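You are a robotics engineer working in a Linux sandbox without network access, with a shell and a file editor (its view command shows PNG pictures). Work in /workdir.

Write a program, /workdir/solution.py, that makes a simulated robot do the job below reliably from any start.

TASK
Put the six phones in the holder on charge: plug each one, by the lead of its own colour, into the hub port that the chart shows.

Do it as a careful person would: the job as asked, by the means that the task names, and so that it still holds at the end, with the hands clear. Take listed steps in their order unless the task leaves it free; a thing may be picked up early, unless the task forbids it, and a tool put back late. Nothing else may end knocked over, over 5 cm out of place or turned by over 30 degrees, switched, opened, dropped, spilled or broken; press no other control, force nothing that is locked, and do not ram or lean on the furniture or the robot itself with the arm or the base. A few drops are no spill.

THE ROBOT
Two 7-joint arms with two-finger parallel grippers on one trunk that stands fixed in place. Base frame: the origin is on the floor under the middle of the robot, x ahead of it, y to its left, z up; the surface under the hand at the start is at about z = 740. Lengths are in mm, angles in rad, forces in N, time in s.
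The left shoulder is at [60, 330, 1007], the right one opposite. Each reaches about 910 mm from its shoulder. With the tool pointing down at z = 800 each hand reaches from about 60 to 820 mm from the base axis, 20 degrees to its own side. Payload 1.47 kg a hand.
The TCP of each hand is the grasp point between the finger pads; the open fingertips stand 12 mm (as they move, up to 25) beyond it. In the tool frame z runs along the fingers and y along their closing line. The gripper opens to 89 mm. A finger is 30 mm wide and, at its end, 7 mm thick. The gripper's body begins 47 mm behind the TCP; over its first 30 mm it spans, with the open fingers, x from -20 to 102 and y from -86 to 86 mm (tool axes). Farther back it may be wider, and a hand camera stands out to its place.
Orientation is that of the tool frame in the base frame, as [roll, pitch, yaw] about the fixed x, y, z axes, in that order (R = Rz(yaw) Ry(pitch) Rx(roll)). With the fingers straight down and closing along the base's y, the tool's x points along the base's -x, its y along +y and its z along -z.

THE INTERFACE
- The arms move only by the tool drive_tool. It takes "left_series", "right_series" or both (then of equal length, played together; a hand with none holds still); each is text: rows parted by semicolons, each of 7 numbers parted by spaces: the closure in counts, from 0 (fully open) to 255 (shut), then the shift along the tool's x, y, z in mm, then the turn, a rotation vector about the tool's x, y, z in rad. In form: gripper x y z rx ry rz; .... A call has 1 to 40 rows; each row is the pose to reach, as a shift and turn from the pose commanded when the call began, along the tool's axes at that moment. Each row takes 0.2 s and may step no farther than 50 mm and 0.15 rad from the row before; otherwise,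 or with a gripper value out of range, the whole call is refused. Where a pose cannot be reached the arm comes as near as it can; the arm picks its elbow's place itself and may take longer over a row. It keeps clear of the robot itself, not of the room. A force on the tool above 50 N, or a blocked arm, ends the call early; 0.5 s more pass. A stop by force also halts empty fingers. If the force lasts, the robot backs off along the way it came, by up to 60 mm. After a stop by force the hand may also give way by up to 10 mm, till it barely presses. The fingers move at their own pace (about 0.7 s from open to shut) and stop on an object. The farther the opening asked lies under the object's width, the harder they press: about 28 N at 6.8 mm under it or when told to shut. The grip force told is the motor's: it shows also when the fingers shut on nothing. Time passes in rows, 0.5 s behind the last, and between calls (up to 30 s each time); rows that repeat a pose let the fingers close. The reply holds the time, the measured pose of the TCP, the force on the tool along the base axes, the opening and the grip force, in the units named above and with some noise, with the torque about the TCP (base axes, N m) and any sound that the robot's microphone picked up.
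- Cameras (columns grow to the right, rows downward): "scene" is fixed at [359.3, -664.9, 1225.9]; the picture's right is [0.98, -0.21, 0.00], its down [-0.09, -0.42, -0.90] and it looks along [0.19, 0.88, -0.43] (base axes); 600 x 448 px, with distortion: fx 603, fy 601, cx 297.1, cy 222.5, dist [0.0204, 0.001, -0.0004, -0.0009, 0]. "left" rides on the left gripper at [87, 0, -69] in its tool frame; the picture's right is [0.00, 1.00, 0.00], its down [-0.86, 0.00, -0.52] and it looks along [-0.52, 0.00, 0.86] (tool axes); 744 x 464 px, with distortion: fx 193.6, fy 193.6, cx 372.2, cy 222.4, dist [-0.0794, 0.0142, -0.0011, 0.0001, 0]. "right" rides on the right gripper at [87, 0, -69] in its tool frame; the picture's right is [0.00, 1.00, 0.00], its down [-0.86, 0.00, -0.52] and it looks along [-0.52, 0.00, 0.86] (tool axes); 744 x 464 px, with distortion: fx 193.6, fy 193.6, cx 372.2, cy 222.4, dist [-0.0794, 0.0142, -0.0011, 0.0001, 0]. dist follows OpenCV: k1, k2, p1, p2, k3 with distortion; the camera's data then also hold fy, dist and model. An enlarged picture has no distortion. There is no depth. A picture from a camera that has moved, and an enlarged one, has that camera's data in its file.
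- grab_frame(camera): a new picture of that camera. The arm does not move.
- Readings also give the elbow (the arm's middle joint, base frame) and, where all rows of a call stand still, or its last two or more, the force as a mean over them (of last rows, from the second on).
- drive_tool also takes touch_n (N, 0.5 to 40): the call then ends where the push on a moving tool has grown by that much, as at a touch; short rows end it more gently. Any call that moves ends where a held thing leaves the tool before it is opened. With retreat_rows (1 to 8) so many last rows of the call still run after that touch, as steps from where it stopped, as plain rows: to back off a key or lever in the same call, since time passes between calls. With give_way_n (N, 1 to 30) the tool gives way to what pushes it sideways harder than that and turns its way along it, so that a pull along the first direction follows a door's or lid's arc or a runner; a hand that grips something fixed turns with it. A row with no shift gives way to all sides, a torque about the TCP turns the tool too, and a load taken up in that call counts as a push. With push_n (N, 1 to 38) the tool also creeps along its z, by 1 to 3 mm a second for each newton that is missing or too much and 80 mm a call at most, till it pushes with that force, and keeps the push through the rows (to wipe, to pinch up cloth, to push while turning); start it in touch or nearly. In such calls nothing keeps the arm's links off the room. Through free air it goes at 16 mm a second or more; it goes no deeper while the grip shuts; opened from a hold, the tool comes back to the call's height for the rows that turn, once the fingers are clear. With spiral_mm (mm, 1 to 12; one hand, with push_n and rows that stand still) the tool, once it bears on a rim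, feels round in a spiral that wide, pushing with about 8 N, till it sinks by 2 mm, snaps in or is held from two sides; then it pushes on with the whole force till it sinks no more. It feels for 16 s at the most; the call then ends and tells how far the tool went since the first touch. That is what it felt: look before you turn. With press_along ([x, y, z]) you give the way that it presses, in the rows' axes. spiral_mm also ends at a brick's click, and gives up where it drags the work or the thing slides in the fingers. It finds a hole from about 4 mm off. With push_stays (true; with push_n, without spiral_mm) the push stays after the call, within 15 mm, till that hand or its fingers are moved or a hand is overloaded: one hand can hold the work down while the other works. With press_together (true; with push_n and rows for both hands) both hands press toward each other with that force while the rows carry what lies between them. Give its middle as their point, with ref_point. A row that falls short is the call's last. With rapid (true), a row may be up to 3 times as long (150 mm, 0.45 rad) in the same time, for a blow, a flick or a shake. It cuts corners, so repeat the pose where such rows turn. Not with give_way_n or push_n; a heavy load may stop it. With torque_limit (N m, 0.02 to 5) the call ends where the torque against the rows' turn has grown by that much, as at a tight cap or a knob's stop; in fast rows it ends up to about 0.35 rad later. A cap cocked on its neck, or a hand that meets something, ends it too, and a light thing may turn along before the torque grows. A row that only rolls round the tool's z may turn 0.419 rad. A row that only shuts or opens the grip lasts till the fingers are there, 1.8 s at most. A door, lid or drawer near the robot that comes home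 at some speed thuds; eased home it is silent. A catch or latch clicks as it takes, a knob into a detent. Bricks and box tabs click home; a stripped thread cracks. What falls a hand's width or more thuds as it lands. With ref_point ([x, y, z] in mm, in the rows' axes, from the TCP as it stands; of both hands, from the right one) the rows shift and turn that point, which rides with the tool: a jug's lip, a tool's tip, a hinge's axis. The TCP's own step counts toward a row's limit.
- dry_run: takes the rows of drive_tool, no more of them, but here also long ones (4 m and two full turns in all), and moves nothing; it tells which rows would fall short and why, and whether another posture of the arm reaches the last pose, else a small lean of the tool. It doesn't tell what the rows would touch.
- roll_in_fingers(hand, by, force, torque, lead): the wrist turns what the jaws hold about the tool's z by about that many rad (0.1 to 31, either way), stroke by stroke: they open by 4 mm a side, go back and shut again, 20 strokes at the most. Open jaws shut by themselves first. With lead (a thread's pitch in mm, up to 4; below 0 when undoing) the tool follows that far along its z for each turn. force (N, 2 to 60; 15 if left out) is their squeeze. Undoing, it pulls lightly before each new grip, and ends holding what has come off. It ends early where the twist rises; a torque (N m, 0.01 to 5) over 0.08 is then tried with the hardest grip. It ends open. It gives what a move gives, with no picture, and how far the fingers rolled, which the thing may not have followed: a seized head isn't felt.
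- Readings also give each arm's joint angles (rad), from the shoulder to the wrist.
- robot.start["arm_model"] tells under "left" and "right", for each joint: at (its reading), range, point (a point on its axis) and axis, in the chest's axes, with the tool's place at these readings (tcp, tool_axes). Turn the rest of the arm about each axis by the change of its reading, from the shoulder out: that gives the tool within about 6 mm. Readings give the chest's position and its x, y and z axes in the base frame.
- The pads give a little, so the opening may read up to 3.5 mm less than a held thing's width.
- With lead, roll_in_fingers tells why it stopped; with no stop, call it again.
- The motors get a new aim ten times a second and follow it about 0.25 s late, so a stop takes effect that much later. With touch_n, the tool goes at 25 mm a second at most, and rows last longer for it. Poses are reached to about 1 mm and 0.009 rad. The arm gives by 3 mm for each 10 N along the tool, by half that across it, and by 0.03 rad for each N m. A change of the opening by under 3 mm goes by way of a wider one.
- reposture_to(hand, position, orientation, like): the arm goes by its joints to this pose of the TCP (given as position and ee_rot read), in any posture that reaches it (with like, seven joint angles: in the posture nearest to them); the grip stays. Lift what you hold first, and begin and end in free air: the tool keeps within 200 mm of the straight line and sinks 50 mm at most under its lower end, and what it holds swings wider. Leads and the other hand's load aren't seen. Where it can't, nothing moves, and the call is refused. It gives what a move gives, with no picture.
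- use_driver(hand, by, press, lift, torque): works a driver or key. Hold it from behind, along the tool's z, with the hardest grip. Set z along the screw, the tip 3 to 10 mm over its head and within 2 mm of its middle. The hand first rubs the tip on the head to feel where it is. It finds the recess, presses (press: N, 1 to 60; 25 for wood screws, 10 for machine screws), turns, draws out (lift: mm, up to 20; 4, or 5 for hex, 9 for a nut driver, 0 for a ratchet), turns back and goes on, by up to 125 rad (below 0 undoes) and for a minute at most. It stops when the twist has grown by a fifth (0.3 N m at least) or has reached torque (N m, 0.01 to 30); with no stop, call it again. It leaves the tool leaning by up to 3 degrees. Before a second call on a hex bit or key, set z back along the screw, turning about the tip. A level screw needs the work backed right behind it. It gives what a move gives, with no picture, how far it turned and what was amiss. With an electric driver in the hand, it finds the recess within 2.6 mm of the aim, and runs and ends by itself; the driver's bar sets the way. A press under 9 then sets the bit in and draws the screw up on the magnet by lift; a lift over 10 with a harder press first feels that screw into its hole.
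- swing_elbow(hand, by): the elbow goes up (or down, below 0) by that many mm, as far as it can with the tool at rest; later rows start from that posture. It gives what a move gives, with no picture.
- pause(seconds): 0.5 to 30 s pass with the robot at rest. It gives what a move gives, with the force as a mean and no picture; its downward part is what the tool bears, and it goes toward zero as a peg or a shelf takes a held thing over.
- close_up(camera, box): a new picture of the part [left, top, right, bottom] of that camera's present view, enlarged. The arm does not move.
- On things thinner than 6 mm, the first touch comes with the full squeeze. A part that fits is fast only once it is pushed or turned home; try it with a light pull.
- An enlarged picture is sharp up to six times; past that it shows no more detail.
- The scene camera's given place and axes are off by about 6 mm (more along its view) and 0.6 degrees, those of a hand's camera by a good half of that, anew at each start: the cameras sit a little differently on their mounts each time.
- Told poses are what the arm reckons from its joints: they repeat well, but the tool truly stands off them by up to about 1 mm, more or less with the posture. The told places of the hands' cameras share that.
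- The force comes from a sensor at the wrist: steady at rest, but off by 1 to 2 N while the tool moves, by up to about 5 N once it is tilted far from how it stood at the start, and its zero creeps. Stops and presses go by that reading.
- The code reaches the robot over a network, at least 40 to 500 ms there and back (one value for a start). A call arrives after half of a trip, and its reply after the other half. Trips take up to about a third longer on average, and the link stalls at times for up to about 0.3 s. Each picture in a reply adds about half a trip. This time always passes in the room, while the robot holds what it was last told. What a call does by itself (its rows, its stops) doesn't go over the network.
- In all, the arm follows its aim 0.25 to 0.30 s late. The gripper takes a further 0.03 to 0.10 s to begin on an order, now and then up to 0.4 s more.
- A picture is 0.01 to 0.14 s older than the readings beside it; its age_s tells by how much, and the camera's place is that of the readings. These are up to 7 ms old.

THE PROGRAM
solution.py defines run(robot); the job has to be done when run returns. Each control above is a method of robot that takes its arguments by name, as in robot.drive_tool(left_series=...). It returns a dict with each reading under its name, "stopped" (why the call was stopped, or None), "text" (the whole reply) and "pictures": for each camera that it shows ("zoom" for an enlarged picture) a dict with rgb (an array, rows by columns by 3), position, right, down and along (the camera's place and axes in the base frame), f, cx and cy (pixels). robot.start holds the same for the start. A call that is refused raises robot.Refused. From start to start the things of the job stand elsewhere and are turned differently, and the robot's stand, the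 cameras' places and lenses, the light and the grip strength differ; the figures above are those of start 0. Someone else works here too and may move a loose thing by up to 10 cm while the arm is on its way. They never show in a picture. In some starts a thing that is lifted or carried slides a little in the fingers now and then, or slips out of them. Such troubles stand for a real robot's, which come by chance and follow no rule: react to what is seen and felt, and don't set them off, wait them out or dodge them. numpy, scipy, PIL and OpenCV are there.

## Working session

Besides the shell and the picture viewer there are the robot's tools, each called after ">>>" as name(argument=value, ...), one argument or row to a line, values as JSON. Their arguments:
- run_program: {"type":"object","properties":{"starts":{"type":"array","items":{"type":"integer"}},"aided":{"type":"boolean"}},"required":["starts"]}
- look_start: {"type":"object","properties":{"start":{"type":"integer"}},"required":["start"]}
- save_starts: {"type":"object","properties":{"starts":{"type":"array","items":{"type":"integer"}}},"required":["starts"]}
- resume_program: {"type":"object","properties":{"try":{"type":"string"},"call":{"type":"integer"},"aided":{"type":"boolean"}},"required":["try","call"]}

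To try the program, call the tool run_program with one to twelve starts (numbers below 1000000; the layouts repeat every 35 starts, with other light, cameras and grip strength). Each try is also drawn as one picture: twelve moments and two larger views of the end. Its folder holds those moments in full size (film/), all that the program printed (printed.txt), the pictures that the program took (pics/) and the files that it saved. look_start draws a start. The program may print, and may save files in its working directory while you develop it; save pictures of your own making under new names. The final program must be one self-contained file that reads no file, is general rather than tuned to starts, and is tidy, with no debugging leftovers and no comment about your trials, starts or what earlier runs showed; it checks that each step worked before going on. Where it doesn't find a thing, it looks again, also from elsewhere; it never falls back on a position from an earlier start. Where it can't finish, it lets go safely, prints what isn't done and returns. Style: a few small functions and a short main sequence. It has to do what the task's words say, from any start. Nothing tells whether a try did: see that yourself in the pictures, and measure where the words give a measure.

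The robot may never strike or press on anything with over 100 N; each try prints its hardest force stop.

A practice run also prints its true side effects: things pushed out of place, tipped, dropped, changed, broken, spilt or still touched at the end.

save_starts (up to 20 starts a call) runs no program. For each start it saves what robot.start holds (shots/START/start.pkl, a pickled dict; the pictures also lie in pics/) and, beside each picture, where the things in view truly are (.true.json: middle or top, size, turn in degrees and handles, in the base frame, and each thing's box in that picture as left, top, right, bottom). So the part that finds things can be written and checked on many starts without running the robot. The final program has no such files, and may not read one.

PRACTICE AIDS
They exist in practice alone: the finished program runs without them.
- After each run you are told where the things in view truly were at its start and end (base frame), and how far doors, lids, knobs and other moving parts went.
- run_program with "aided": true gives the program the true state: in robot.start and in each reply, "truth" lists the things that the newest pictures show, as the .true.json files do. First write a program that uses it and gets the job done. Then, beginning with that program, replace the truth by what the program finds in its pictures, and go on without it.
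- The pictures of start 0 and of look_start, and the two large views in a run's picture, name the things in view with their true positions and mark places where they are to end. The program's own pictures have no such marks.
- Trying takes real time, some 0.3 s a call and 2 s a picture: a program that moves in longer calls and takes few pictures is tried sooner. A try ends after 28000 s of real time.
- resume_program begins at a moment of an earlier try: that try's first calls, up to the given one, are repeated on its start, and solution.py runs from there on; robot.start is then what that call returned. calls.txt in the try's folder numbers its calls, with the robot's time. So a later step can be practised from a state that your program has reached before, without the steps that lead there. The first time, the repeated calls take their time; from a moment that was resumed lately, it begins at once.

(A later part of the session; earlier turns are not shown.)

```bash
cd /workdir; cat src/g_pick.py src/h_hang.py
```

```text
# A grip on a lying plug: with the camera over its lead (1) or over its tip (-1), and the tool's lean and roll.
Grip = namedtuple("Grip", "way lean roll")
FIRM_GRIPS = [Grip(1, lean, roll) for roll in (0, 0.12, -0.12) for lean in (0.21, 0.32, 0.45)]
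TURNED_GRIPS = [Grip(-1, lean, 0) for lean in (0, 0.25)]
CLIMB = 150 * Z


def detour(lead, end, plug):
    """How much more work it makes if an end's hand picks the lead up by that plug or stretch of cable."""
    return (0.2 if lead.moved else 0.6) * (end is lead.port) + 0.35 * ((plug.kind is not end.kind) + (plug.kind is CABLE))


def search(lead):
    """The ways to pick a lead up, the best first: the end whose hand does it, and a plug or a stretch of cable."""
    kinds, found = [end.kind for end in lead.loose], []
    tries = lambda plug: sum(np.linalg.norm(middle_of(plug) - at) < 15 for at in lead.tried)
    wanted = lambda plug: plug.score > 0.6 and not tries(plug) and plug.kind in (kinds if lead.tried else kinds[-1:])
    spots = [(40, 160), (70, 290), (70, 30), (-70, 20), (-70, 220)]
    for x, y in spots[::-1] + [(-40, -170), (70, -170)] if lead.moved else spots:
        hand, spot = lead.hand if y > 0 else lead.hand.other, lead.hand.bench.hub + [x, y * lead.hand.sign, -30]
        if any(map(wanted, found)):
            break
        park(hand.other)
        if hand.aim(spot + 300 * Z, spot - 40 * X):
            view = hand.look(around(spot + 30 * X, 130, 170, 0))
            found += lying_plugs(view, hand.bench, lead.colour, kinds)
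            dump(f'{tag()}_search_{lead.colour}', view, plugs=found); note('search', x, y, [brief(p) for p in found if p.kind is not CABLE][-3:]) #DEV
            found += lying_cable(view, hand.bench, lead.colour)
    return sorted(itertools.product(lead.loose, found), key=lambda way: detour(lead, *way) + 0.5 * tries(way[1]) - way[1].score)


def grips_for(lead, end, plug):
    """An end's own plug is only taken so that it can be plugged in, the rest only from a lead that is all loose."""
    if plug.kind is end.kind:
        return [] if on_edge(plug) else FIRM_GRIPS
    return FIRM_GRIPS[:3] + TURNED_GRIPS if lead.loose == lead.ends else []


def gap(plug):
    """How far the fingers are open when they come down."""
    return max(spans(plug)[0] + 6, 13)


def grip_pose(plug, grip):
    """The TCP's pose for a lying plug: leaning over its lead, with the fingers short of its front."""
    R = turn(X * grip.roll) @ frame([np.sin(grip.lean), 0, -np.cos(grip.lean)], -grip.way * X)
    corners = around(24 * Z, 15, gap(plug) / 2 + 6, 0) @ R.T
    p = [plug.kind.length / 2 - 3.5 - corners[:, 0].max(), 24 * -R[1, 2], -spans(plug)[1] / 2 - corners[:, 2].min()]
    return middle_of(plug) + level_axes(plug) @ p, level_axes(plug) @ R


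def postures_for(hand, p, R, opening):
    """Postures from which the hand can come down to a low pose, if that is clear of everything."""
    middles, radii = hand_balls(p + np.outer([3, 30, 60, 90], Z), R, opening)
    if (distance(middles, hand.bench.boxes) - radii).min() < 1:
        return []
    return hand.glide(hand.choices(p, R), R, p + CLIMB)


def approach(lead, ways):
    """Takes a hand over the lead in the first of the ways that has a grip clear of everything; returns it and that grip."""
    for end, plug in ways:
        lead.tried.append(middle_of(plug))
        for grip in grips_for(lead, end, plug):
            hand, (p, R) = end.hand, grip_pose(plug, grip)
            park(hand.other)
            if hand.travel(p + CLIMB, R, postures_for(hand, p, R, gap(plug))):
                note('grip', hand.side, plug.kind.name, grip) #DEV
                hand.move(p + 45 * Z, R, step=30)
                return end, plug, grip
    raise Setback("it lies out of sight or out of reach")


def close_look(lead, hand, plug):
    """The plug, or the stretch of cable, as it shows from just above."""
    view = hand.look(around(middle_of(plug), 36, 36, 0))
    if plug.kind is CABLE:
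        stretches = lying_cable(view, hand.bench, lead.colour)
        seen = [s if s.axes[:, 0] @ plug.axes[:, 0] > 0 else flipped(s) for s in stretches]
    else:
        middle = middle_of(plug) - (view.eye - plug.at) / (view.eye - plug.at)[2] * (spans(plug)[1] - plug.kind.thick) / 2
        seen = [settle(view, plug.colour, [end.kind for end in lead.loose], middle, level_axes(plug)[:, 0])]
    dump(f'{tag()}_close_{plug.colour}', view, plugs=seen, guess=plug); [note('close', brief(s), 'moved', np.round(s.at - plug.at, 1), truth_of(view, s)) for s in sorted(seen, key=lambda s: np.linalg.norm(s.at - plug.at))[:1]] #DEV
    seen = need([s for s in seen if s.score > 0.4], "it does not lie where it seemed to")
    return min(seen, key=lambda s: np.linalg.norm(s.at - plug.at))


def reach_for(lead):
    """Brings a hand over a lead, anew if that lies otherwise than it seemed; returns its end, the plug and the grip."""
    ways = search(lead)
    for _ in range(3):
        end, first, grip = approach(lead, ways)
        plug = close_look(lead, end.hand, first)
        if np.linalg.norm(plug.at - first.at) < 12 and plug.axes[:, 0] @ first.axes[:, 0] > 0.9 and grip in grips_for(lead, end, plug):
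            return end, plug, grip
        rise(end.hand)
        ways = [(end, plug)] + [way for way in ways if way[1] is not first]
    raise Setback("it does not lie where it seemed to")


def touch_down(hand, p, R, opening):
    """Lowers the fingers to the table beside a plug."""
    hand.move(p + 16 * Z, R, opening, step=20, rest=1)
    hand.move(p - 4 * Z, R, step=3, touch_n=3)
    note('touch', round(hand.p[2] - p[2], 1)) #DEV
    need(hand.p[2] < p[2] + 2.8, "something lies close beside it")
    hand.move(np.array([*p[:2], hand.p[2] + 0.7]))


def close_on(hand, plug):
    """Closes the fingers on a plug, which they turn square to them."""
    at, way = (hand.R.T @ v * [1, 0, 1] for v in (middle_of(plug) - hand.p, plug.axes[:, 0]))
    hand.move(opening=0, rest=1)
    note('width', hand.width) #DEV
    need(hand.width > 1.5, "the fingers missed it")
    hand.held = plug._replace(at=at + plug.kind.length / 2 * unit(way), axes=frame(np.cross(way, Y), way))
    hand.firm = -1.0 < hand.width - plug.kind.width < 0.6


def release(hand):
    """Opens the fingers a little."""
    hand.held = None
    hand.move(opening=hand.width + 6, rest=1)


def fetch(lead):
    """Picks a lead up from the table: by a plug that the same hand will plug in, else by whatever can be had."""
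    for end in lead.loose:
        end.hand.move(opening=30)
    end, plug, grip = reach_for(lead)
    touch_down(end.hand, *grip_pose(plug, grip), gap(plug))
    close_on(end.hand, plug)
    end.hand.firm &= plug.kind is end.kind
    lead.moved, lead.tried = True, []
    rise(end.hand, end.hand.p[2] + CLIMB[2])


def station(hand):
    """Where a hand lets a plug hang for the other one, and the level way along which that one comes."""
    hub = hand.bench.hub
    out = max(hand.sign * hub[1] + 165, 120)
    return np.array([hub[0] - 50, hand.sign * out, hub[2] + 55]), turn(Z * hand.sign * max(0.25, out / 620))[:, 0]


def trailing(hand, way, lean):
    """The tool's axes with which the held lead leaves the fingers backward from a level way."""
    return frame(lean * way - Z, way * np.sign(hand.held.axes[0, 0]))


def hang(hand, turned=0.0, dangle=None):
    """Lifts the held lead until it hangs free, and brings its lower plug, so far from the TCP, gently to the station."""
    spot, way = station(hand)
    way, elbow = turn(Z * turned) @ way, hand.chain.elbow
    top, R = spot + 45 * way + 430 * Z if dangle is None else spot - dangle, trailing(hand, way, 0.75)
    upright = [q for q in hand.choices(top, R) if q[5] > 0 and abs(elbow(q)[1]) > 200 and elbow(q)[2] > 1200]
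    for share in (0, 0.4, 0.7, 1):
        lift = np.array([*(hand.p + share * (top - hand.p))[:2], top[2]])
        low = lift - 180 * Z * (hand.p[2] < top[2] - 80)
        if hand.travel(low, R, hand.glide(upright, R, lift, low)):
            if share: note('share', share) #DEV
            for p in (lift, top):
                hand.move(p, R, step=np.linalg.norm(p - hand.p) / 12.5 + 0.1)
            return
    raise Setback("it cannot be lifted")


def put_down(hand, spot, way):
    """Lays what the hand holds on the table, with the lead trailing backward from a level way."""
    R = trailing(hand, way, 0.25)
    if hand.travel(spot + CLIMB, R, hand.glide(hand.choices(spot, R), R, spot + CLIMB)):
        hand.move(spot + 10 * Z, step=20)
        hand.move(spot - 10 * Z, step=4, touch_n=3)
    else: note('DROP') #DEV
    release(hand)
    rise(hand)


def lay_out(hand):
    """Lays the lead that a hand holds along the clear strip before the hub, from the hand's side across the middle."""
    middle, way = hand.bench.hub * [1, 0.5, 1] - 100 * X, -hand.sign * Y
    park(hand.other)
    hang(hand)
    for out, lean in ((220, 0.25), (200, 0.5), (170, 0)):
        start, R = middle - out * way + 400 * Z, trailing(hand, way, lean)
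        landed = start + 50 * way - 110 * Z
        if hand.travel(start, R, hand.glide(hand.choices(landed, R), R, start)):
            note('lay', 220 - out, lean) #DEV
            hand.hear(hand.robot.pause(seconds=4.0))
            hand.move(landed, step=10)
            break
    put_down(hand, middle + 70 * way, way)


def air_pose(plug, back=0.0, lean=0.25):
    """The TCP's pose for a plug that points down, or so far before it: the fingers reach past it, short of its front."""
    R = frame([np.sin(lean), 0, -np.cos(lean)], -X)
    return plug.at + plug.axes @ ([-3, 0, back - 10] - R @ [-15, 0, 24]), plug.axes @ R


def seated(end):
    """An end's plug as it sits in its socket."""
    return Plug(end.colour, end.kind, end.at + Z, turn(Z * end.hand.bench.heading) @ frame(-X, -Z))


def bring(end, p, R):
    """Travels to a pose, best with the wrist bent up and in a posture that gets to an end's port as well."""
    hand, goals = end.hand, end.hand.choices(p, R)
    best = [q for q in goals if q[5] > 0.6 and (end.kind is not WIDE or hand.reaches(*air_pose(seated(end)), q, 10, ARM))]
    if not best: note('STRAIGHT', end, hand.q, *goals) #DEV
    return hand.travel(p, R, best) or hand.travel(p, R, goals)


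def toward(plug, way):
    """The plug with that side as its top which looks against a level way."""
    if plug.kind is ROUND:
        return plug._replace(axes=frame(np.cross(plug.axes[:, 0], np.cross(plug.axes[:, 0], way)), plug.axes[:, 0]))
    return plug._replace(axes=plug.axes * ([1, 1, 1] if plug.axes[:, 2] @ way < 0 else [1, -1, -1]))


def still_view(hand, points, colour):
    """A picture taken once nothing of that colour swings in it any more."""
    view = hand.look(points)
    for _ in range(12):
        hand.hear(hand.robot.pause(seconds=1.0))
        last, view = view, hand.look(points)
        note('hang', hand.reply['t'], (abs(view.paint(colour) - last.paint(colour)) > 0.5).mean().round(5)) #DEV
        if (abs(view.paint(colour) - last.paint(colour)) > 0.5).mean() < 0.002:
            break
    return view


def sight_hanging(end):
    """The end's hanging plug, or None, from two views side by side, and the second of these."""
    hand, (spot, way) = end.hand, station(end.hand.other)
    p, R = air_pose(Plug(end.colour, end.kind, spot + 50 * Z, frame(-way, -Z)), 110)
    need(any(bring(end, p + side * hand.sign * np.cross(Z, way), R) for side in (80, -80)), "the other hand cannot get to it")
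    views = [still_view(hand, around(spot + 20 * Z, 40, 40, 70), end.colour)]
    hand.move(p, R, rest=1)
    views.append(hand.look(around(spot + 20 * Z, 40, 40, 70)))
    plug = hanging_plug(views, end.colour, end.kind, spot, way)
    [dump(f'{tag()}_hang_{end.colour}', view, plugs=[plug] if plug else [], spot=spot, way=way) for view in views]; note('pair', plug and (np.round(plug.at - spot, 1), np.round(Rot.from_matrix(frame(-way, -Z).T @ toward(plug, way).axes).as_rotvec(), 2), round(float(plug.score), 2), truth_of(views[1], plug))) #DEV
    return plug, views[1]


def askew(plug, way):
    """How far a hanging plug is turned from facing a hand that comes along a level way."""
    facing = -toward(plug, way).axes[:, 2]
    return np.arctan2(np.cross(way, facing)[2], way @ facing)


def lean_for(hand, plug):
    """A lean with which the hand can take a hanging plug without a change of posture; or None."""
    way = station(hand.other)[1]
    clear = lambda lean: all(hand.reaches(*air_pose(toward(plug, way), back, lean), hand.q, 5) for back in (0, 40))
    return next(filter(clear, (0.25, 0.4, 0.12)), None) if abs(askew(plug, way)) < 0.5 else None


def present(holder, plug, turned):
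    """Turns and shifts the hanging lead so that the other hand can take its plug; returns the holder's new turn."""
    spot, way = station(holder)
    turns = [holder.sign * ((holder.sign * (turned - askew(plug, way) + extra) + 2.3) % np.pi - 2.3)
             for extra in (0, 0.25, -0.25, 0.45, -0.45)]
    fits = lambda new: lean_for(holder.other, plug._replace(at=spot, axes=turn(Z * (new - turned)) @ plug.axes))
    new = next(filter(fits, turns), turns[0])
    note('present', round(turned, 2), round(new, 2), fits(new)) #DEV
    hang(holder, new, turn(Z * (new - turned)) @ (plug.at - holder.p))
    return new


def take(end, plug, view, lean):
    """The end's hand closes on its hanging plug, after a look from near by."""
    hand, way = end.hand, station(end.hand.other)[1]
    need(hand.shift(*air_pose(toward(plug, way), 40, lean)), "its plug hangs out of reach")
    near = hand.look(around(middle_of(plug), 22, 22, 28))
    plug = toward(fit_plug([view, near], fit_plug([near], plug, HANGING), HANGING), way)
    dump(f'{tag()}_near_{end.colour}', near, plugs=[plug]); note('near', lean, np.round(Rot.from_matrix(frame(-way, -Z).T @ plug.axes).as_rotvec(), 2), round(plug.score, 2), truth_of(near, plug)) #DEV
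    need(plug.score > 0.4, "its plug does not hang where it seemed to")
    hand.move(*air_pose(plug, 0, lean), step=15, rest=1)
    close_on(hand, plug)


def hand_over(end, misses):
    """Lets the lead hang by its other plug, turned otherwise after a miss, and takes this end's with its own hand."""
    holder = end.hand.other
    turned = -1.0 * holder.sign * misses
    end.hand.move(opening=50)
    park(end.hand)
    hang(holder, turned)
    for _ in range(3):
        plug, view = sight_hanging(end)
        lean = lean_for(end.hand, need(plug, "no plug hangs from it"))
        if lean:
            take(end, plug, view, lean)
            holder.firm &= end.kind is WIDE
            return
        turned = present(holder, plug, turned)
    raise Setback("its plug hangs out of reach")


def make_way(lead):
    """With a plug in each hand: slackens the lead, and leaves room for the wide plug to go to its port."""
    holder = lead.phone.hand
    gets_to = lambda p: np.linalg.norm(holder.p - p) < 20 or holder.shift(p, holder.R) or holder.travel(p, holder.R)
    need(any(gets_to(lead.port.at + [30, 125 * holder.sign, z]) for z in (335, 365, 395, 425)), "it cannot be slackened")


def hand_down(holder):
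    """With a plug in each hand: lays the upper one on the table, as the other hand makes room."""
    taker, (spot, way) = holder.other, station(holder)
    for dip in (0.8, 4):
        aside = taker.p + [0, 130 * taker.sign, 20], frame(X - dip * Z, Z)
        if any(holder.shift(holder.p + [x, y * holder.sign, -100], holder.R) for x, y in ((0, 0), (50, 0), (40, 40))):
            taker.shift(*aside) or taker.travel(*aside)
        else: note('SHORT lowering') #DEV
    put_down(holder, spot - 55 * Z, way)
```

```bash
cd /workdir; cat src/i_seat.py src/d_hub.py
```

```text
def over(end, height, aside=0.0):
    """The TCP's pose that holds an end's plug upright, with its tip so high over its socket or a place beside that."""
    held = end.hand.held
    R = seated(end).axes @ held.axes.T
    return end.at + aside + height * Z - R @ (held.at + held.kind.tip * held.axes[:, 0]), R


def depth(end):
    """How far the plug's tip is below the rim of its socket."""
    return (over(end, 0)[0] - end.hand.p)[2]


def sight_held(hand):
    """Looks how the plug sits in the fingers, as far as that shows across the line of sight."""
    held = hand.held
    plug = held._replace(at=hand.p + hand.R @ held.at, axes=hand.R @ held.axes)
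    view = hand.look(around(middle_of(plug), 14, 14, 24))
    shift, score = sideways_shift(view, plug)
    dump(f'{tag()}_held_{held.colour}', view, plugs=[plug._replace(at=plug.at + shift)], guess=plug); note('held', round(score, 2), 'moved', np.round(shift, 1), truth_of(view, plug)) #DEV
    if score > 0.35:
        hand.held = held._replace(at=held.at + hand.R.T @ shift)


def feel_held(end, side):
    """Touches the plug's tip on the face beside its socket, which tells how it sits along the line of sight."""
    hand, aside = end.hand, side * (-14 * X if end.kind is WIDE else 12 * end.hand.sign * Y)
    hand.move(*over(end, 8, aside), step=20, rest=1)
    hand.move(*over(end, -10, aside), step=2, touch_n=3)
    note('poke', round(depth(end), 1), (hand.stopped or '')[:30]) #DEV
    need(hand.stopped, "the face round its socket is not to be felt")
    sight = middle_of(hand.held) - hand.camera[0]
    hand.held = hand.held._replace(at=hand.held.at + sight * depth(end) / (hand.R @ sight)[2])


def sight_socket(end):
    """Looks past the held plug where its socket is; tells whether that shows free."""
    end.hand.move(*over(end, 22), step=20, rest=1)
    view = end.hand.look(around(end.at + 15 * Z, 10, 14, 22))
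    at, score = find_socket(view, end.at, end.kind, end.face, [7, 4])
    dump(f'{tag()}_socket_{end.colour}', view, socket=at); note('socket', np.round(at - end.at, 1), round(score, 2), 'HIDDEN' * (score < 0.75)) #DEV
    if score > 0.4 + 0.05 * np.linalg.norm(at - end.at):
        end.at = at
    return score > 0.75


def sweep(end):
    """Wipes a cable that lies over the socket backward with the plug's tip."""
    for height, ahead in ((8, -20), (2, -20)):
        end.hand.move(*over(end, height, ahead * X), step=10)
    end.hand.move(*over(end, 2, 9 * X), step=4, touch_n=3)
    end.hand.move(*over(end, 2), step=5)


def regrip(hand, higher):
    """Takes hold of a standing plug anew, somewhat higher."""
    place, held = hand.p + higher * Z, hand.held
    release(hand)
    for _ in range(2):
        hand.move(place)
    hand.held = held._replace(at=held.at + higher * held.axes[:, 0])
    hand.move(opening=0, rest=1)


def push_home(end, snapped):
    """Feels for the socket under the plug and pushes it in, with a new grip if need be."""
    hand = end.hand
    hand.move(*over(end, -2), step=2, touch_n=3)
    note('rim', round(depth(end), 1), (hand.stopped or '')[:30]) #DEV
    if depth(end) > -1.8:
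        hand.move(push_n=18, press_along=(hand.R.T @ -Z).tolist(), rest=2, spiral_mm=2.5)
        note('SEAT', end, round(depth(end), 1), 'snap' * snapped(), [v for k, v in hand.reply.items() if 'first touch' in k], (hand.stopped or '')[30:90]) #DEV
    if not snapped() and 3.5 < depth(end) < end.kind.tip + 16:
        regrip(hand, 4)
        note('AGAIN', hand.width) #DEV
        if not snapped():
            hand.move(push_n=24, press_along=(hand.R.T @ -Z).tolist(), rest=10)
    if snapped(): note('SNAPPED') #DEV


def hover(end):
    """The pose over a socket from which the held plug shows against a dark ground."""
    return over(end, 85 if end.kind is WIDE else 58)


def carry(end):
    """Takes an end's plug to where it hovers, in a posture that gets down from there, best with the lead on the inner side."""
    hand, (p, R) = end.hand, hover(end)
    goals = hand.glide(hand.choices(over(end, -end.kind.tip)[0], R), R, p, p - 30 * X)
    inward = [q for q in goals if (hand.sign * hand.chain.forward(np.linspace(hand.q, q, 9))[1][:, 1, 0]).max() < 0.7]
    if not inward: note('OUTWARD', end, hand.q, *goals) #DEV
    return hand.travel(p - 30 * X, R, inward) or hand.travel(p - 30 * X, R, goals) or bring(end, p - 30 * X, R)


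def seat(end, side):
    """Plugs in a plug that hovers over its socket; tells whether it sits."""
    hand = end.hand
    hand.move(*hover(end), step=15)
    sight_held(hand)
    free = sight_socket(end)
    feel_held(end, side)
    if not free:
        sweep(end)
    if free or sight_socket(end):
        hand.move(*over(end, 5), rest=1)
    else:
        sweep(end)
    above, before = over(end, 12), len(hand.bench.sounds)
    snapped = lambda: "snap" in hand.bench.sounds[before:]
    attempt(push_home, end, snapped)
    dump(f'{tag()}_seated_{end.colour}', view := hand.look(around(end.at + 15 * Z, 10, 14, 20))); note(truth_of(view, end)) #DEV
    if not snapped():
        hand.move(*above, step=8)
        need(hand.firm, "a plug slipped in the fingers")
    return snapped()


def withdraw(hand):
    """Draws the fingers off a standing plug, and straight back from under its lead."""
    hand.move(hand.p + 16 * Z, step=8)
    hand.move(hand.p + [-60, 0, 30], step=15)
    place = np.array([hand.bench.hub[0] - 50, hand.p[1], hand.bench.hub[2] + 180])
    for R in (turn(Y * dip) @ hand.R for dip in (0, 0.4, 0.8, 1.1)):
        if place[0] < hand.p[0] and hand.reaches(place, R, hand.q, 10) and hand.glide([hand.q], R, place):
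            note('withdraw', hand.side, R[2, 2].round(2)) #DEV
            return hand.move(place, R, step=20)
    if place[0] < hand.p[0]: note('SHORT withdraw') #DEV


def plug_in(lead):
    """Plugs in the lead's next plug, which its hand holds, and lets go of it."""
    end = lead.loose[0]
    hand = end.hand
    clear = lambda: make_way(lead) if hand.other.held else park(hand.other)
    clear()
    need(hand.firm and carry(end), "its socket is out of reach")
    clear()
    end.done = need(hand.firm and (seat(end, 1) or seat(end, -1)), "its plug does not go in")
    release(hand)
    withdraw(hand)
    hand.bench.update()


def unplug(end):
    """Takes a wide plug out of the hub again, so that its lead can be lifted by it."""
    hand, plug = end.hand, seated(end)
    p, R = air_pose(plug)
    before = p + [-35, 0, 5]
    park(hand.other)
    hand.move(opening=plug.kind.width + 6)
    goals = hand.glide(hand.choices(p, R), R, before)
    need(any(hand.travel(before + z * Z, R, hand.glide(goals, R, before + z * Z)) for z in (100, 150, 50)), "its port is out of reach")
    above = hand.p
    for place in (before, p):
        hand.move(place, R, step=15, rest=1)
    close_on(hand, plug)
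    end.done = False
    hand.bench.update()
    hand.move(p + 16 * Z, step=4)
    hand.move(above, step=25)


def let_go(lead, hand):
    """Frees a hand without dropping the lead or pulling at a socket."""
    if hand.other.held and hand.p[2] > hand.other.p[2] + 250:
        hand_down(hand)
    elif hand.other.held or lead.phone.done:
        release(hand)
        hand.move(hand.p - 60 * hand.R[:, 2])
    elif lead.port.done:
        put_down(hand, hand.bench.hub + [-100, 290 * hand.sign, 0], hand.sign * Y)
    else:
        lay_out(hand)


def advance(lead, misses):
    """Does the next thing that a lead needs; after two misses in a row it gets a fresh start."""
    held = [end for end in lead.ends if end.hand.held]
    amiss = [end for end in held if misses >= 2 or not end.hand.firm]
    note('=====', lead.colour, 'let_go' if amiss else 'plug_in' if held == lead.loose else 'hand_over' if held == [lead.phone] else 'MIRROR' if held else 'unplug' if misses % 2 and lead.port.done else 'fetch', misses, lead.hand.reply['t'], 'call', _CALLS[0]) #DEV
    if amiss:
        let_go(lead, amiss[0].hand)
    elif held == lead.loose:
        plug_in(lead)
    elif held:
        hand_over(lead.port if lead.phone in held else lead.phone, misses)
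    elif lead.port.done and misses % 2:
        unplug(lead.port)
    else:
        fetch(lead)


def connect(lead):
    """Works on a lead until both of its plugs sit, or for so many steps; the hands end empty."""
    misses, hands = 0, [end.hand for end in lead.ends]
    for _ in range(STEPS):
        if lead.done:
            break
        trouble = attempt(advance, lead, misses)
        misses, lead.trouble = (misses + 1, trouble) if trouble else (0, lead.trouble)
        for hand in hands:
            if trouble and not hand.held:
                attempt(rise, hand)
        if trouble or lead.done or lead.moved and not any(hand.held for hand in hands): dump(f'{tag()}_scene', View(lead.hand.robot.grab_frame(camera='scene')['pictures']['scene'], lead.hand)) #DEV
    lead.failures += not lead.done
    for hand in hands:
        if hand.held and attempt(let_go, lead, hand):
            attempt(release, hand)


def find_hub(view):
    """Rough middle of the hub's row of ports, and how well it matches."""
    grid = sheet(np.array([560, 60, TABLE + 35]), 240, 400, 2.0)
    x, y, _ = sheet(np.zeros(3), 56, 124, 2.0).transpose(2, 0, 1)
    pattern = ((x > -40) & (x < 30) & (abs(y) < 106)).astype(np.float32)
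    pattern[(abs(x) < 4) & (abs(y) < 94) & (abs(y % 34 - 17) < 7)] = -1
    return best_match(view.sample(grid, view.rgb.min(-1).astype(np.float32)), pattern, grid)


def find_socket(view, guess, kind, colour, reach):
    """The socket near a guessed place on a level face of that colour, and how well it matches."""
    half = np.array(kind.socket) / 2
    grid = sheet(guess, *(half + 1.6 + reach), 0.2)
    offsets = abs(sheet(np.zeros(3), *(half + 1.6), 0.2)[..., :2] / half)
    pattern = ((np.linalg.norm(offsets, axis=-1) if kind is ROUND else offsets.max(-1)) > 1).astype(np.float32)
    soften = lambda image: cv2.GaussianBlur(image, (0, 0), 2.5)
    return best_match(soften(view.sample(grid, view.paint(colour))), soften(pattern), grid)


def hub_white(view, hub):
    """The colour in which a camera shows the white top of the hub."""
    pixels = view.sample(sheet(hub - 5 * X, 28, 96, 2.0), view.rgb).reshape(-1, 3).astype(float)
    return np.median(pixels[pixels.sum(1) >= np.median(pixels.sum(1))], axis=0)


def fit_ports(views, hub):
    """The camera's mount and the hub's place and turn that agree best with the ports in several views."""
    seen = []
    for view in views:
        rough, _ = hub_near(view, hub)
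        for port in PORTS:
            at, score = find_socket(view, rough + port, WIDE, "white", 7)
            if score > 0.8:
                seen.append((view, port, view.project(at), np.linalg.norm(at - view.eye) / view.focal[0]))
    need(len(seen) >= 9, "the hub's ports are not to be seen")

    def misses(v):
        off = [(view.place(v[:6]).project(v[6:9] + turn(Z * v[9]) @ port) - pixel) * scale / 0.3
               for view, port, pixel, scale in seen]
        return np.r_[np.ravel(off), v[:3] / 2.5, v[3:6] / 0.005, (v[6:9] - hub) / [30, 30, 0.8], v[9]]

    fit = least_squares(misses, np.r_[np.zeros(6), hub, 0], loss="soft_l1", x_scale="jac")
    note('ports', len(seen), np.round(fit.x, 3), 'rms', np.std(fit.fun[:2 * len(seen)]) * 0.3) #DEV
    return fit.x[:6], fit.x[6:9], fit.x[9]


def hub_near(view, hub):
    """The middle of the row of ports near a guessed place."""
    grid = sheet(hub, 24, 116, 0.5)
    x, y, _ = sheet(np.zeros(3), 8, 100, 0.5).transpose(2, 0, 1)
    pattern = 1 - ((abs(x) < 3.3) & (abs(y % 34 - 17) < 7.1)).astype(np.float32)
    return best_match(view.sample(grid, view.paint("white")), pattern, grid)


def crossing(sightings):
    """The point nearest to the lines from some eyes through some points, and how far it lies from them."""
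    across = np.array([np.eye(3) - np.outer(unit(at - eye), unit(at - eye)) for eye, at in sightings])
    eyes = np.array([eye for eye, _ in sightings])
    point = np.linalg.solve(across.sum(0), np.einsum("nij,nj->i", across, eyes))
    return point, np.linalg.norm(np.einsum("nij,nj->ni", across, point - eyes), axis=1).max()


def phone_socket(view, hub, colour):
    """The socket in the top of the phone of that colour: its place at a guessed height, its kind and its score."""
    grid = sheet(hub + [160, 0, 95], 55, 290, 1.0)
    x, y, _ = abs(sheet(np.zeros(3), 10, 22, 1.0)).transpose(2, 0, 1)
    pattern = ((x < 5.5) & ((x > 2.5) | (y > 4))).astype(np.float32)
    paint = view.sample(grid, view.paint(colour)) * view.shows(grid)
    top = grid.reshape(-1, 3)[cv2.filter2D(paint, -1, pattern - 0.7 * (x > 8)).argmax()]
    return max(((*find_socket(view, top, kind, colour, [4, 28]), kind) for kind in (FLAT, ROUND)), key=lambda s: s[1])


def find_phones(views, hub):
    """Place and kind of the socket of each phone that two views agree on."""
    phones = {}
    for colour in PAINTS:
        seen = [(view.eye, *phone_socket(view, hub, colour)) for view in views]
        seen = sorted((s for s in seen if s[2] > 0.85), key=lambda s: -s[2])
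        for first, second in itertools.combinations(seen, 2):
            at, miss = crossing([first[:2], second[:2]])
            if miss < 1 and 70 < at[2] - hub[2] < 120:
                phones[colour] = at, first[3]
                note('phone', colour, np.round(at - hub, 1), first[3].name, round(miss, 2), round(first[2], 2), round(second[2], 2)) #DEV
                break
    return phones


def chart_digits(view):
    """The six digits of the chart: the mask of each, and the pixels on the line that leads to it."""
    light = cv2.GaussianBlur(view.rgb.max(-1), (0, 0), 0.8).astype(np.float32)
    paper = cv2.morphologyEx(light, cv2.MORPH_CLOSE, np.ones((25, 25), np.uint8))
    _, labels, stats, _ = cv2.connectedComponentsWithStats((light < 0.55 * paper).astype(np.uint8))
    digits = []
    for label, (left, top, width, height, area) in enumerate(stats):
        box = np.s_[top:top + height, left:left + width]
        if 0.5 < width / height < 0.95 and 0.3 < area / (width * height) < 0.8 and paper[box].min() > 0.6 * paper.max():
            line = sheet(np.array([left + width / 2, top - 0.5 * height]), 0.15 * height, 0.3 * height, 1, Y[:2], X[:2])
            digits.append(((labels[box] == label).astype(np.float32), line))
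    digits = sorted(digits, key=lambda digit: -len(digit[0]))[:6]
    return digits if len(digits) == 6 and len(digits[5][0]) > 0.8 * len(digits[0][0]) else None


def read_chart(chart, hub_view, ports):
    """The port for each colour: the one whose printed digit matches that at the end of the colour's line."""
    digits = chart_digits(chart)
    if digits is None:
        return None
    ink = 255 - hub_view.rgb.max(-1).astype(np.float32)
    printed = [hub_view.sample(sheet(port - 23 * X, 14, 11, 0.4), ink) for port in ports]
    glyphs = [cv2.resize(mask, (round(44 * mask.shape[1] / len(mask)), 44)) for mask, _ in digits]
    alike = np.array([[cv2.matchTemplate(p, np.pad(g, 4), cv2.TM_CCOEFF_NORMED).max() for p in printed] for g in glyphs])
    tinted = np.array([[np.percentile(pick(chart.paint(colour), line), 90) * (colour != "white") for _, line in digits]
                       for colour in PAINTS])
    port_of, digit_of = (linear_sum_assignment(-table)[1] for table in (alike, tinted))
    note('chart', np.round(alike[range(6), port_of], 2), np.round(tinted[range(6), digit_of], 2), port_of[digit_of] + 1) #DEV
    if np.median(alike[range(6), port_of]) < 0.65 or np.sort(tinted[range(6), digit_of])[1] < 0.4:
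        return None
    return dict(zip(PAINTS, ports[port_of[digit_of]]))
```

```bash
cd /workdir; cat lg.py | head -40; ls tries 2>/dev/null | tail -3; python3 lg.py 022_start13 89 3 | cut -c1-260 | head -80
```

```text
"""compact log: python3 lg.py 018_start14 from_call [nsections]"""
import sys,re
L=open(f'/workdir/runs/{sys.argv[1]}/log.txt').read().split('===== ')
i=next(i for i,p in enumerate(L) if re.match(rf'.* call {sys.argv[2]}\n',p))
for p in L[i:i+int(sys.argv[3]) if len(sys.argv)>3 else i+1]:
    for l in p.split('\n'):
        if l.startswith('REFUSED'): l='REFUSED'
        l=re.sub(r' rt=\d+','',l); l=re.sub(r'err=(\[.*?\])? (\[.*?\])? F',lambda m:('err='+m[1]+' ' if m[1] and max(abs(float(x)) for x in m[1][1:-1].split())>2 else '')+'F',l)
        if 'q' not in sys.argv: l=re.sub(r' q=\[.*?\]( \[.*?\])?','',l)
        l=re.sub(r"'press_along': \[.*?\]",'',l); l=re.sub(r'\[ +','[',l); l=re.sub(' +',' ',l).replace(' {}','')
        if l.strip(): print(l[:200])
yellow plug_in 0 156.0 call 89
 repo r t=157.2 p=[522.8 -27.3 1110.4] F=[-0.1 -0.4 -0.1] w=12.9 
 repo l t=159.4 p=[454.6 18.3 875.9] F=[0.6 -0.8 -1.8] w=16.0 
 repo l t=160.6 p=[453.1 97.1 893.3] F=[0.8 -0.9 -1.6] w=16.0 
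 move l t=161.7 p=[482.8 97.2 893.2] F=[0.6 -0.6 -1.8] w=16.0 
held 0.85 moved [-0. -0.2 0. ] TRUE [493.0, 97.0, 883.0] yaw 91.0 tilt 1 z [860.0, 906.0] err [0. 0.2 0.5]
 move l t=163.4 p=[483.1 97.7 830.5] F=[0.8 -0.8 -1.4] w=16.0 
socket [0.4 0.4 0. ] 0.94 
 move l t=164.6 p=[469.2 97.6 816.1] F=[0.9 -0.8 -1.6] w=16.0 
 move l t=166.6 p=[469.2 97.4 807.2] err=[-0.2 -0.3 8.9] F=[0.8 -0.7 -0.8] w=16.0 {'touch_n': 3} stopped in row 7 (left hand): the force on the tool changed by as much as was asked; the commanded pose
poke 1.1 stopped in row 7 (left hand): 
 move l t=167.7 p=[484.2 98.3 812.5] F=[0.6 -0.7 -1.6] w=16.0 
 move l t=169.1 p=[483.8 97.3 805.5] F=[-0.1 -0.7 1.3] w=16.0 {'touch_n': 3} 
rim 1.7 
 move l t=172.4 p=[483.5 97.1 797.7] F=[0.4 -0.3 1.3] w=16.0 {'push_n': 18, , 'spiral_mm': 2.5} stopped in row 3 (left hand): it sank and bears again, or is held from two sides; the commanded pose is 
SEAT the yellow lead's plug for the hub 9.5 snap [[-0.3, -0.2, -6.6]] it sank and bears again, or is held from two sides; the comm
SNAPPED
TRUE [494.0, 97.0, 788.0] yaw 91.0 tilt 0 z [765.0, 811.0]
 move l t=173.8 p=[483.6 97. 797.8] F=[1.1 -1. -1.4] w=21.8 
 move l t=175.0 p=[483.8 97.1 813.5] F=[1.3 -0.8 -2.1] w=21.8 
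HEARD pop
 move l t=176.6 p=[422.8 97. 842.7] F=[1.4 -1.2 -1.1] w=21.8 heard: pop
yellow plug_in 0 176.6 call 105
 move l t=177.8 p=[422.7 97.4 916.3] F=[0.6 -0.7 -2.1] w=21.8 
 repo l t=180.6 p=[419. 247.6 974.7] F=[0.8 -0.7 -1.8] w=21.8 
HEARD thud, thud, thud
SETBACK a plug slipped in the fingers
yellow unplug 1 182.7 call 109
HEARD thud
 repo r t=186.2 p=[399.8 -229.9 1035.8] F=[0.2 -0.1 -0.1] w=0.0 heard: thud
 move l t=187.1 p=[400.5 368. 1008.8] F=[0.3 -0.2 -0.4] w=21.8 
 repo l t=189.7 p=[431.7 235.1 955.5] F=[0.6 -0.5 -1.3] w=21.8 
 repo l t=191.9 p=[448.6 97. 904.4] F=[0.6 -0.8 -1.6] w=21.8 
 move l t=194.2 p=[449.3 97.3 805.4] F=[1. -0.4 -1.7] w=21.8 
 move l t=195.6 p=[484.7 98.3 800.3] F=[0.7 -0.5 -1.5] w=21.8 
 move l t=197.0 p=[484.6 98.3 800.3] F=[0.9 -0.5 -1.5] w=0.0 
width 0.0
SETBACK the fingers missed it
 move l t=198.6 p=[483.7 98.1 915.2] F=[0.8 -0.1 -1.4] w=0.0 
```

```bash
cd /workdir; ls runs/022_start13 | head -80 | tr '\n' ' '; cat tmp/v.py; python3 lg.py 022_start13 47 4 | cut -c1-200 | head -70
```

```text
001_search_yellow.pkl 002_close_yellow.pkl 003_scene.pkl 004_search_yellow.pkl 005_close_yellow.pkl 006_hang_yellow.pkl 007_hang_yellow.pkl 008_near_yellow.pkl 009_held_yellow.pkl 010_socket_yellow.pkl 011_seated_yellow.pkl 012_scene.pkl 013_scene.pkl 014_search_yellow.pkl 015_search_yellow.pkl 016_search_yellow.pkl 017_search_yellow.pkl 018_search_yellow.pkl 019_search_yellow.pkl 020_search_yellow.pkl 021_scene.pkl 022_scene.pkl 023_search_yellow.pkl 024_search_yellow.pkl 025_search_yellow.pkl 026_search_yellow.pkl 027_search_yellow.pkl 028_search_yellow.pkl 029_search_yellow.pkl 030_scene.pkl 031_scene.pkl 032_search_yellow.pkl 033_search_yellow.pkl 034_search_yellow.pkl 035_search_yellow.pkl 036_search_yellow.pkl 037_search_yellow.pkl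 038_search_yellow.pkl 039_scene.pkl 040_scene.pkl 041_search_yellow.pkl 042_search_yellow.pkl 043_search_yellow.pkl 044_search_yellow.pkl 045_search_yellow.pkl 046_search_yellow.pkl 047_search_yellow.pkl 048_scene.pkl 049_scene.pkl 050_search_yellow.pkl 051_search_yellow.pkl 052_search_yellow.pkl 053_search_yellow.pkl 054_search_yellow.pkl 055_search_yellow.pkl 056_search_yellow.pkl 057_scene.pkl 058_scene.pkl 059_search_yellow.pkl 060_search_yellow.pkl 061_search_yellow.pkl 062_search_yellow.pkl 063_search_yellow.pkl 064_search_yellow.pkl 065_search_yellow.pkl 066_scene.pkl 067_scene.pkl 068_search_yellow.pkl 069_search_yellow.pkl 070_search_yellow.pkl 071_search_yellow.pkl 072_search_yellow.pkl 073_search_yellow.pkl 074_search_yellow.pkl 075_scene.pkl 076_inspect_yellow.pkl 077_search_blue.pkl 078_close_blue.pkl 079_scene.pkl 080_search_blue.pkl from dv import *
look(sys.argv[1],int(sys.argv[2]),float(sys.argv[3]),int(sys.argv[4]) if len(sys.argv)>4 else None)
yellow let_go 0 80.0 call 47
 repo r t=81.8 p=[434.8 -49.1 1080.6] F=[0.1 -0.6 -0.2] w=2.0 
 move r t=85.0 p=[434.9 -48.6 1260.2] F=[0.3 -0.5 -0.1] w=2.0 
 move r t=88.2 p=[486.6 -131. 1260.5] F=[0. -0.4 -0.2] w=2.0 
 repo r t=93.8 p=[393.1 -180.3 1175.6] F=[0. 0.2 -0.5] w=1.7 
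lay 0 0.25
 move r t=101.6 p=[392.9 -129.5 1065.6] F=[-0.1 0.2 -0.7] w=1.7 
 repo r t=103.2 p=[393.8 109.7 925.5] F=[0. -0.3 -0.5] w=1.7 
 move r t=106.0 p=[393.3 111.1 786.5] F=[-0.1 0.1 -0.1] w=1.7 
 move r t=108.0 p=[393.1 110.5 769.4] err=[-0.1 0.4 3.8] F=[-0.3 -0.2 1.2] w=1.7 {'touch_n': 3} stopped in row 6 (right hand): the force on the tool changed by as much as was asked; the commanded pose
 move r t=109.3 p=[392. 110.6 769.6] F=[0.3 -0.1 0.4] w=7.5 
 move r t=111.1 p=[392.7 110.6 914.3] F=[0. 0.2 -0.4] w=7.5 
yellow fetch 0 111.1 call 59
 move l t=112.0 p=[400.1 390.9 1034.2] F=[0.2 0.1 -0.5] w=29.6 
 move r t=113.3 p=[392.7 110.7 914.3] F=[-0.1 0. -0.4] w=29.6 
 repo r t=115.8 p=[371. -140.5 947.5] F=[0. -0.2 -0.1] w=29.6 
search -70 220 ['yellow flat [423.3 -69.7 744.6] yaw=-95 dip=-2 roll=-1 s=0.80']
 repo r t=121.3 p=[425.9 -47.1 916.2] F=[0.1 -0.3 -0.1] w=29.6 
grip right flat Grip(way=1, lean=0.21, roll=0)
 move r t=122.8 p=[424.8 -46.3 811.7] F=[0.3 -0.2 -0.1] w=29.6 
close yellow flat [423.4 -70.3 744.4] yaw=-95 dip=0 roll=0 s=0.81 moved [0.1 -0.6 -0.2] TRUE [425.0, -56.0, 744.0] yaw 175.0 tilt 90 z [740.0, 748.0] err [-0.4 -0.3 0.5]
 move r t=124.2 p=[425.5 -47.5 783.5] F=[0. -0.2 -0.2] w=19.7 
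 move r t=126.3 p=[425.5 -46.7 768.4] err=[0.1 0.5 5.3] F=[-0.5 -0.1 0.6] w=19.7 {'touch_n': 3} stopped in row 7 (right hand): the force on the tool changed by as much as was asked; the commanded pose
touch 1.3
 move r t=127.1 p=[425.5 -47.3 769.3] F=[0.1 0. -0.1] w=19.7 
 move r t=128.3 p=[425.4 -47.3 769.3] F=[0. 0. -0.1] w=13.3 
width 13.3
 move r t=130.2 p=[424.9 -47.3 919.2] F=[0.1 -0.2 -0.5] w=13.3 
yellow hand_over 0 130.2 call 71
 move l t=131.2 p=[400.1 390.9 1034.2] F=[0.1 0. -0.2] w=49.6 
 repo r t=133.3 p=[425.1 -47.4 1079.9] F=[0.2 -0.5 0. ] w=12.9 
 move r t=136.6 p=[425.6 -48. 1261. ] F=[0.2 -0.4 -0.5] w=12.9 
 move r t=139.8 p=[487.2 -130.8 1260.7] F=[0. -0.6 -0.2] w=12.9 
 repo l t=142.0 p=[383.6 263. 979.9] F=[-0.1 -0.1 -0.8] w=49.6 
 repo l t=144.4 p=[362.4 58.2 924.8] F=[0.6 -0.4 -1.5] w=49.6 
 repo l t=145.8 p=[347.4 -12.6 903.7] F=[0.4 -0.2 -1.7] w=49.6 
hang 147.5 0.00291
hang 149.2 0.0
 move l t=150.7 p=[327.2 -91. 903.5] F=[0.5 -0.4 -1.6] w=49.6 
pair (array([3.8, -1.2, 17.6]), array([-0.36, -0.22, -0.65]), 0.81, 'TRUE [450.0, -130.0, 858.0] yaw 95.0 tilt 41 z [835.0, 881.0] err [-0.7 0.2 1. ]')
 repo l t=153.0 p=[402.2 -143.1 870.4] F=[0.4 -0.6 -1.6] w=49.6 
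near 0.25 [-0.37 -0.23 -0.67] 0.8 TRUE [450.0, -130.0, 858.0] yaw 95.0 tilt 41 z [835.0, 881.0] err [-0.7 0.3 1.1]
 move l t=154.6 p=[441. -137.9 867. ] F=[0.5 -0.6 -1.6] w=49.6 
 move l t=156.0 p=[440.9 -137.8 867.1] F=[0.5 -0.6 -1.6] w=16.0 
width 16.0
yellow plug_in 0 156.0 call 89
 repo r t=157.2 p=[522.8 -27.3 1110.4] F=[-0.1 -0.4 -0.1] w=12.9 
 repo l t=159.4 p=[454.6 18.3 875.9] F=[0.6 -0.8 -1.8] w=16.0 
 repo l t=160.6 p=[453.1 97.1 893.3] F=[0.8 -0.9 -1.6] w=16.0 
 move l t=161.7 p=[482.8 97.2 893.2] F=[0.6 -0.6 -1.8] w=16.0 
held 0.85 moved [-0. -0.2 0. ] TRUE [493.0, 97.0, 883.0] yaw 91.0 tilt 1 z [860.0, 906.0] err [0. 0.2 0.5]
 move l t=163.4 p=[483.1 97.7 830.5] F=[0.8 -0.8 -1.4] w=16.0 
socket [0.4 0.4 0. ] 0.94 
 move l t=164.6 p=[469.2 97.6 816.1] F=[0.9 -0.8 -1.6] w=16.0 
 move l t=166.6 p=[469.2 97.4 807.2] err=[-0.2 -0.3 8.9] F=[0.8 -0.7 -0.8] w=16.0 {'touch_n': 3} stopped in row 7 (left hand): the force on the tool changed by as much as was asked; the commanded pose
poke 1.1 stopped in row 7 (left hand): 
 move l t=167.7 p=[484.2 98.3 812.5] F=[0.6 -0.7 -1.6] w=16.0 
 move l t=169.1 p=[483.8 97.3 805.5] F=[-0.1 -0.7 1.3] w=16.0 {'touch_n': 3} 
rim 1.7 
 move l t=172.4 p=[483.5 97.1 797.7] F=[0.4 -0.3 1.3] w=16.0 {'push_n': 18, , 'spiral_mm': 2.5} stopped in row 3 (left hand): it sank and bears again, or is held from two sides; the commanded pose is 
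SEAT the yellow lead's plug for the hub 9.5 snap [[-0.3, -0.2, -6.6]] it sank and bears again, or is held from two sides; the comm
SNAPPED
TRUE [494.0, 97.0, 788.0] yaw 91.0 tilt 0 z [765.0, 811.0]
 move l t=173.8 p=[483.6 97. 797.8] F=[1.1 -1. -1.4] w=21.8 
 move l t=175.0 p=[483.8 97.1 813.5] F=[1.3 -0.8 -2.1] w=21.8 
HEARD pop
 move l t=176.6 p=[422.8 97. 842.7] F=[1.4 -1.2 -1.1] w=21.8 heard: pop
```

```bash
cd /workdir; export PYTHONPATH=$PYTHONPATH:/workdir:/workdir/tmp; python3 tmp/v.py "022_start13/009* 022_start13/010* 022_start13/011* 022_start13/012*" 2 0.9
```

```text
(no output)
```

View /workdir/tmp/a.png

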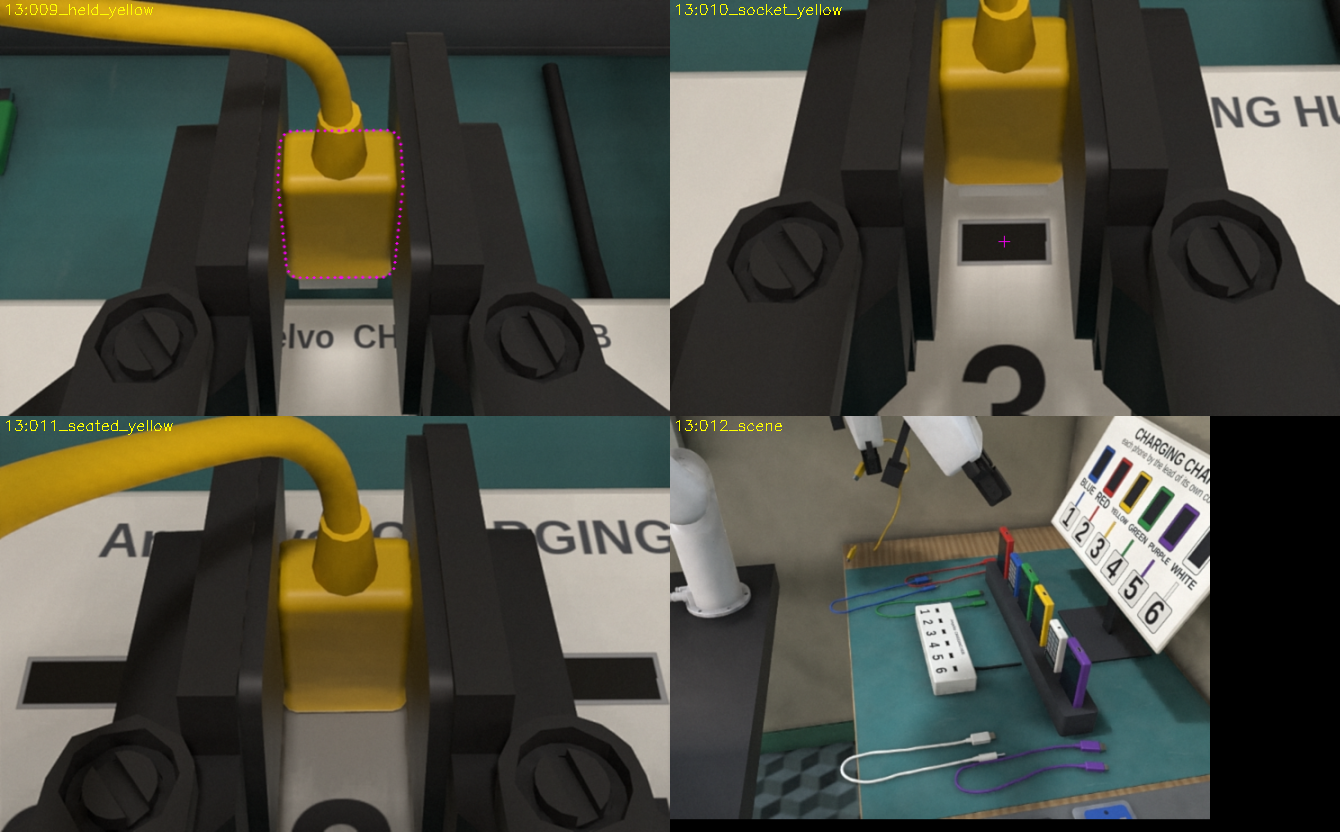

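```bash
cd /workdir; export PYTHONPATH=$PYTHONPATH:/workdir:/workdir/tmp; ls runs/022_start18 | grep -v search | tr '\n' ' '; echo; ls runs/022_start10 | grep -v search | tr '\n' ' '
```

```text
002_close_yellow.pkl 003_scene.pkl 005_close_yellow.pkl 006_scene.pkl 008_close_yellow.pkl 009_scene.pkl 017_close_yellow.pkl 018_scene.pkl 026_close_yellow.pkl 027_close_yellow.pkl 028_scene.pkl 036_close_yellow.pkl 037_scene.pkl 045_close_yellow.pkl 046_scene.pkl 054_close_yellow.pkl 055_scene.pkl 063_close_yellow.pkl 064_scene.pkl 072_close_yellow.pkl 073_close_yellow.pkl 074_close_yellow.pkl 075_scene.pkl 083_close_yellow.pkl 084_scene.pkl 092_close_yellow.pkl 093_scene.pkl 101_close_yellow.pkl 102_close_yellow.pkl 103_close_yellow.pkl 104_scene.pkl 112_close_yellow.pkl 113_close_yellow.pkl 114_close_yellow.pkl 115_scene.pkl 123_close_yellow.pkl 124_hang_yellow.pkl 125_hang_yellow.pkl 126_near_yellow.pkl 127_held_yellow.pkl 128_socket_yellow.pkl 129_seated_yellow.pkl 130_held_yellow.pkl 131_socket_yellow.pkl 132_seated_yellow.pkl 133_scene.pkl 135_close_green.pkl 136_scene.pkl 138_close_green.pkl 139_hang_green.pkl 140_hang_green.pkl 141_near_green.pkl 142_held_green.pkl 143_socket_green.pkl 144_seated_green.pkl 145_held_green.pkl 146_socket_green.pkl 147_seated_green.pkl 148_scene.pkl 150_close_white.pkl 151_scene.pkl 153_close_white.pkl 154_scene.pkl 156_close_white.pkl 157_scene.pkl calls.txt film film.png log.txt pics printed.txt solution.py 
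002_close_yellow.pkl 003_hang_yellow.pkl 004_hang_yellow.pkl 005_near_yellow.pkl 006_held_yellow.pkl 007_socket_yellow.pkl 008_seated_yellow.pkl 009_scene.pkl 010_scene.pkl 011_scene.pkl 012_hang_yellow.pkl 013_hang_yellow.pkl 014_near_yellow.pkl 015_hang_yellow.pkl 016_hang_yellow.pkl 017_near_yellow.pkl 018_held_yellow.pkl 019_socket_yellow.pkl 020_seated_yellow.pkl 021_held_yellow.pkl 022_socket_yellow.pkl 023_seated_yellow.pkl 024_scene.pkl 025_inspect_yellow.pkl 026_inspect_yellow.pkl 028_close_blue.pkl 029_hang_blue.pkl 030_hang_blue.pkl 031_near_blue.pkl 032_held_blue.pkl 033_socket_blue.pkl 034_seated_blue.pkl 035_scene.pkl 036_scene.pkl 037_scene.pkl 038_hang_blue.pkl 039_hang_blue.pkl 040_near_blue.pkl 041_hang_blue.pkl 042_hang_blue.pkl 043_scene.pkl 044_hang_blue.pkl 045_hang_blue.pkl 046_scene.pkl 047_scene.pkl 055_close_blue.pkl 056_scene.pkl 064_close_blue.pkl 065_close_blue.pkl 066_scene.pkl 068_close_blue.pkl 069_scene.pkl 071_close_blue.pkl 072_hang_blue.pkl 073_hang_blue.pkl 074_scene.pkl 075_hang_blue.pkl 076_hang_blue.pkl 077_hang_blue.pkl 078_hang_blue.pkl 079_near_blue.pkl 080_held_blue.pkl 081_socket_blue.pkl 082_seated_blue.pkl 083_inspect_blue.pkl 084_inspect_yellow.pkl 085_inspect_yellow.pkl 087_close_red.pkl calls.txt film film.png log.txt pics printed.txt solution.py 
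```

```bash
cd /workdir; export PYTHONPATH=$PYTHONPATH:/workdir:/workdir/tmp; python3 tmp/v.py "022_start18/003* 022_start18/005* 022_start18/008* 022_start18/026* 022_start18/036* 022_start18/054* 022_start18/151* 022_start18/153* 022_start18/156*" 3 0.65
```

```text
(no output)
```

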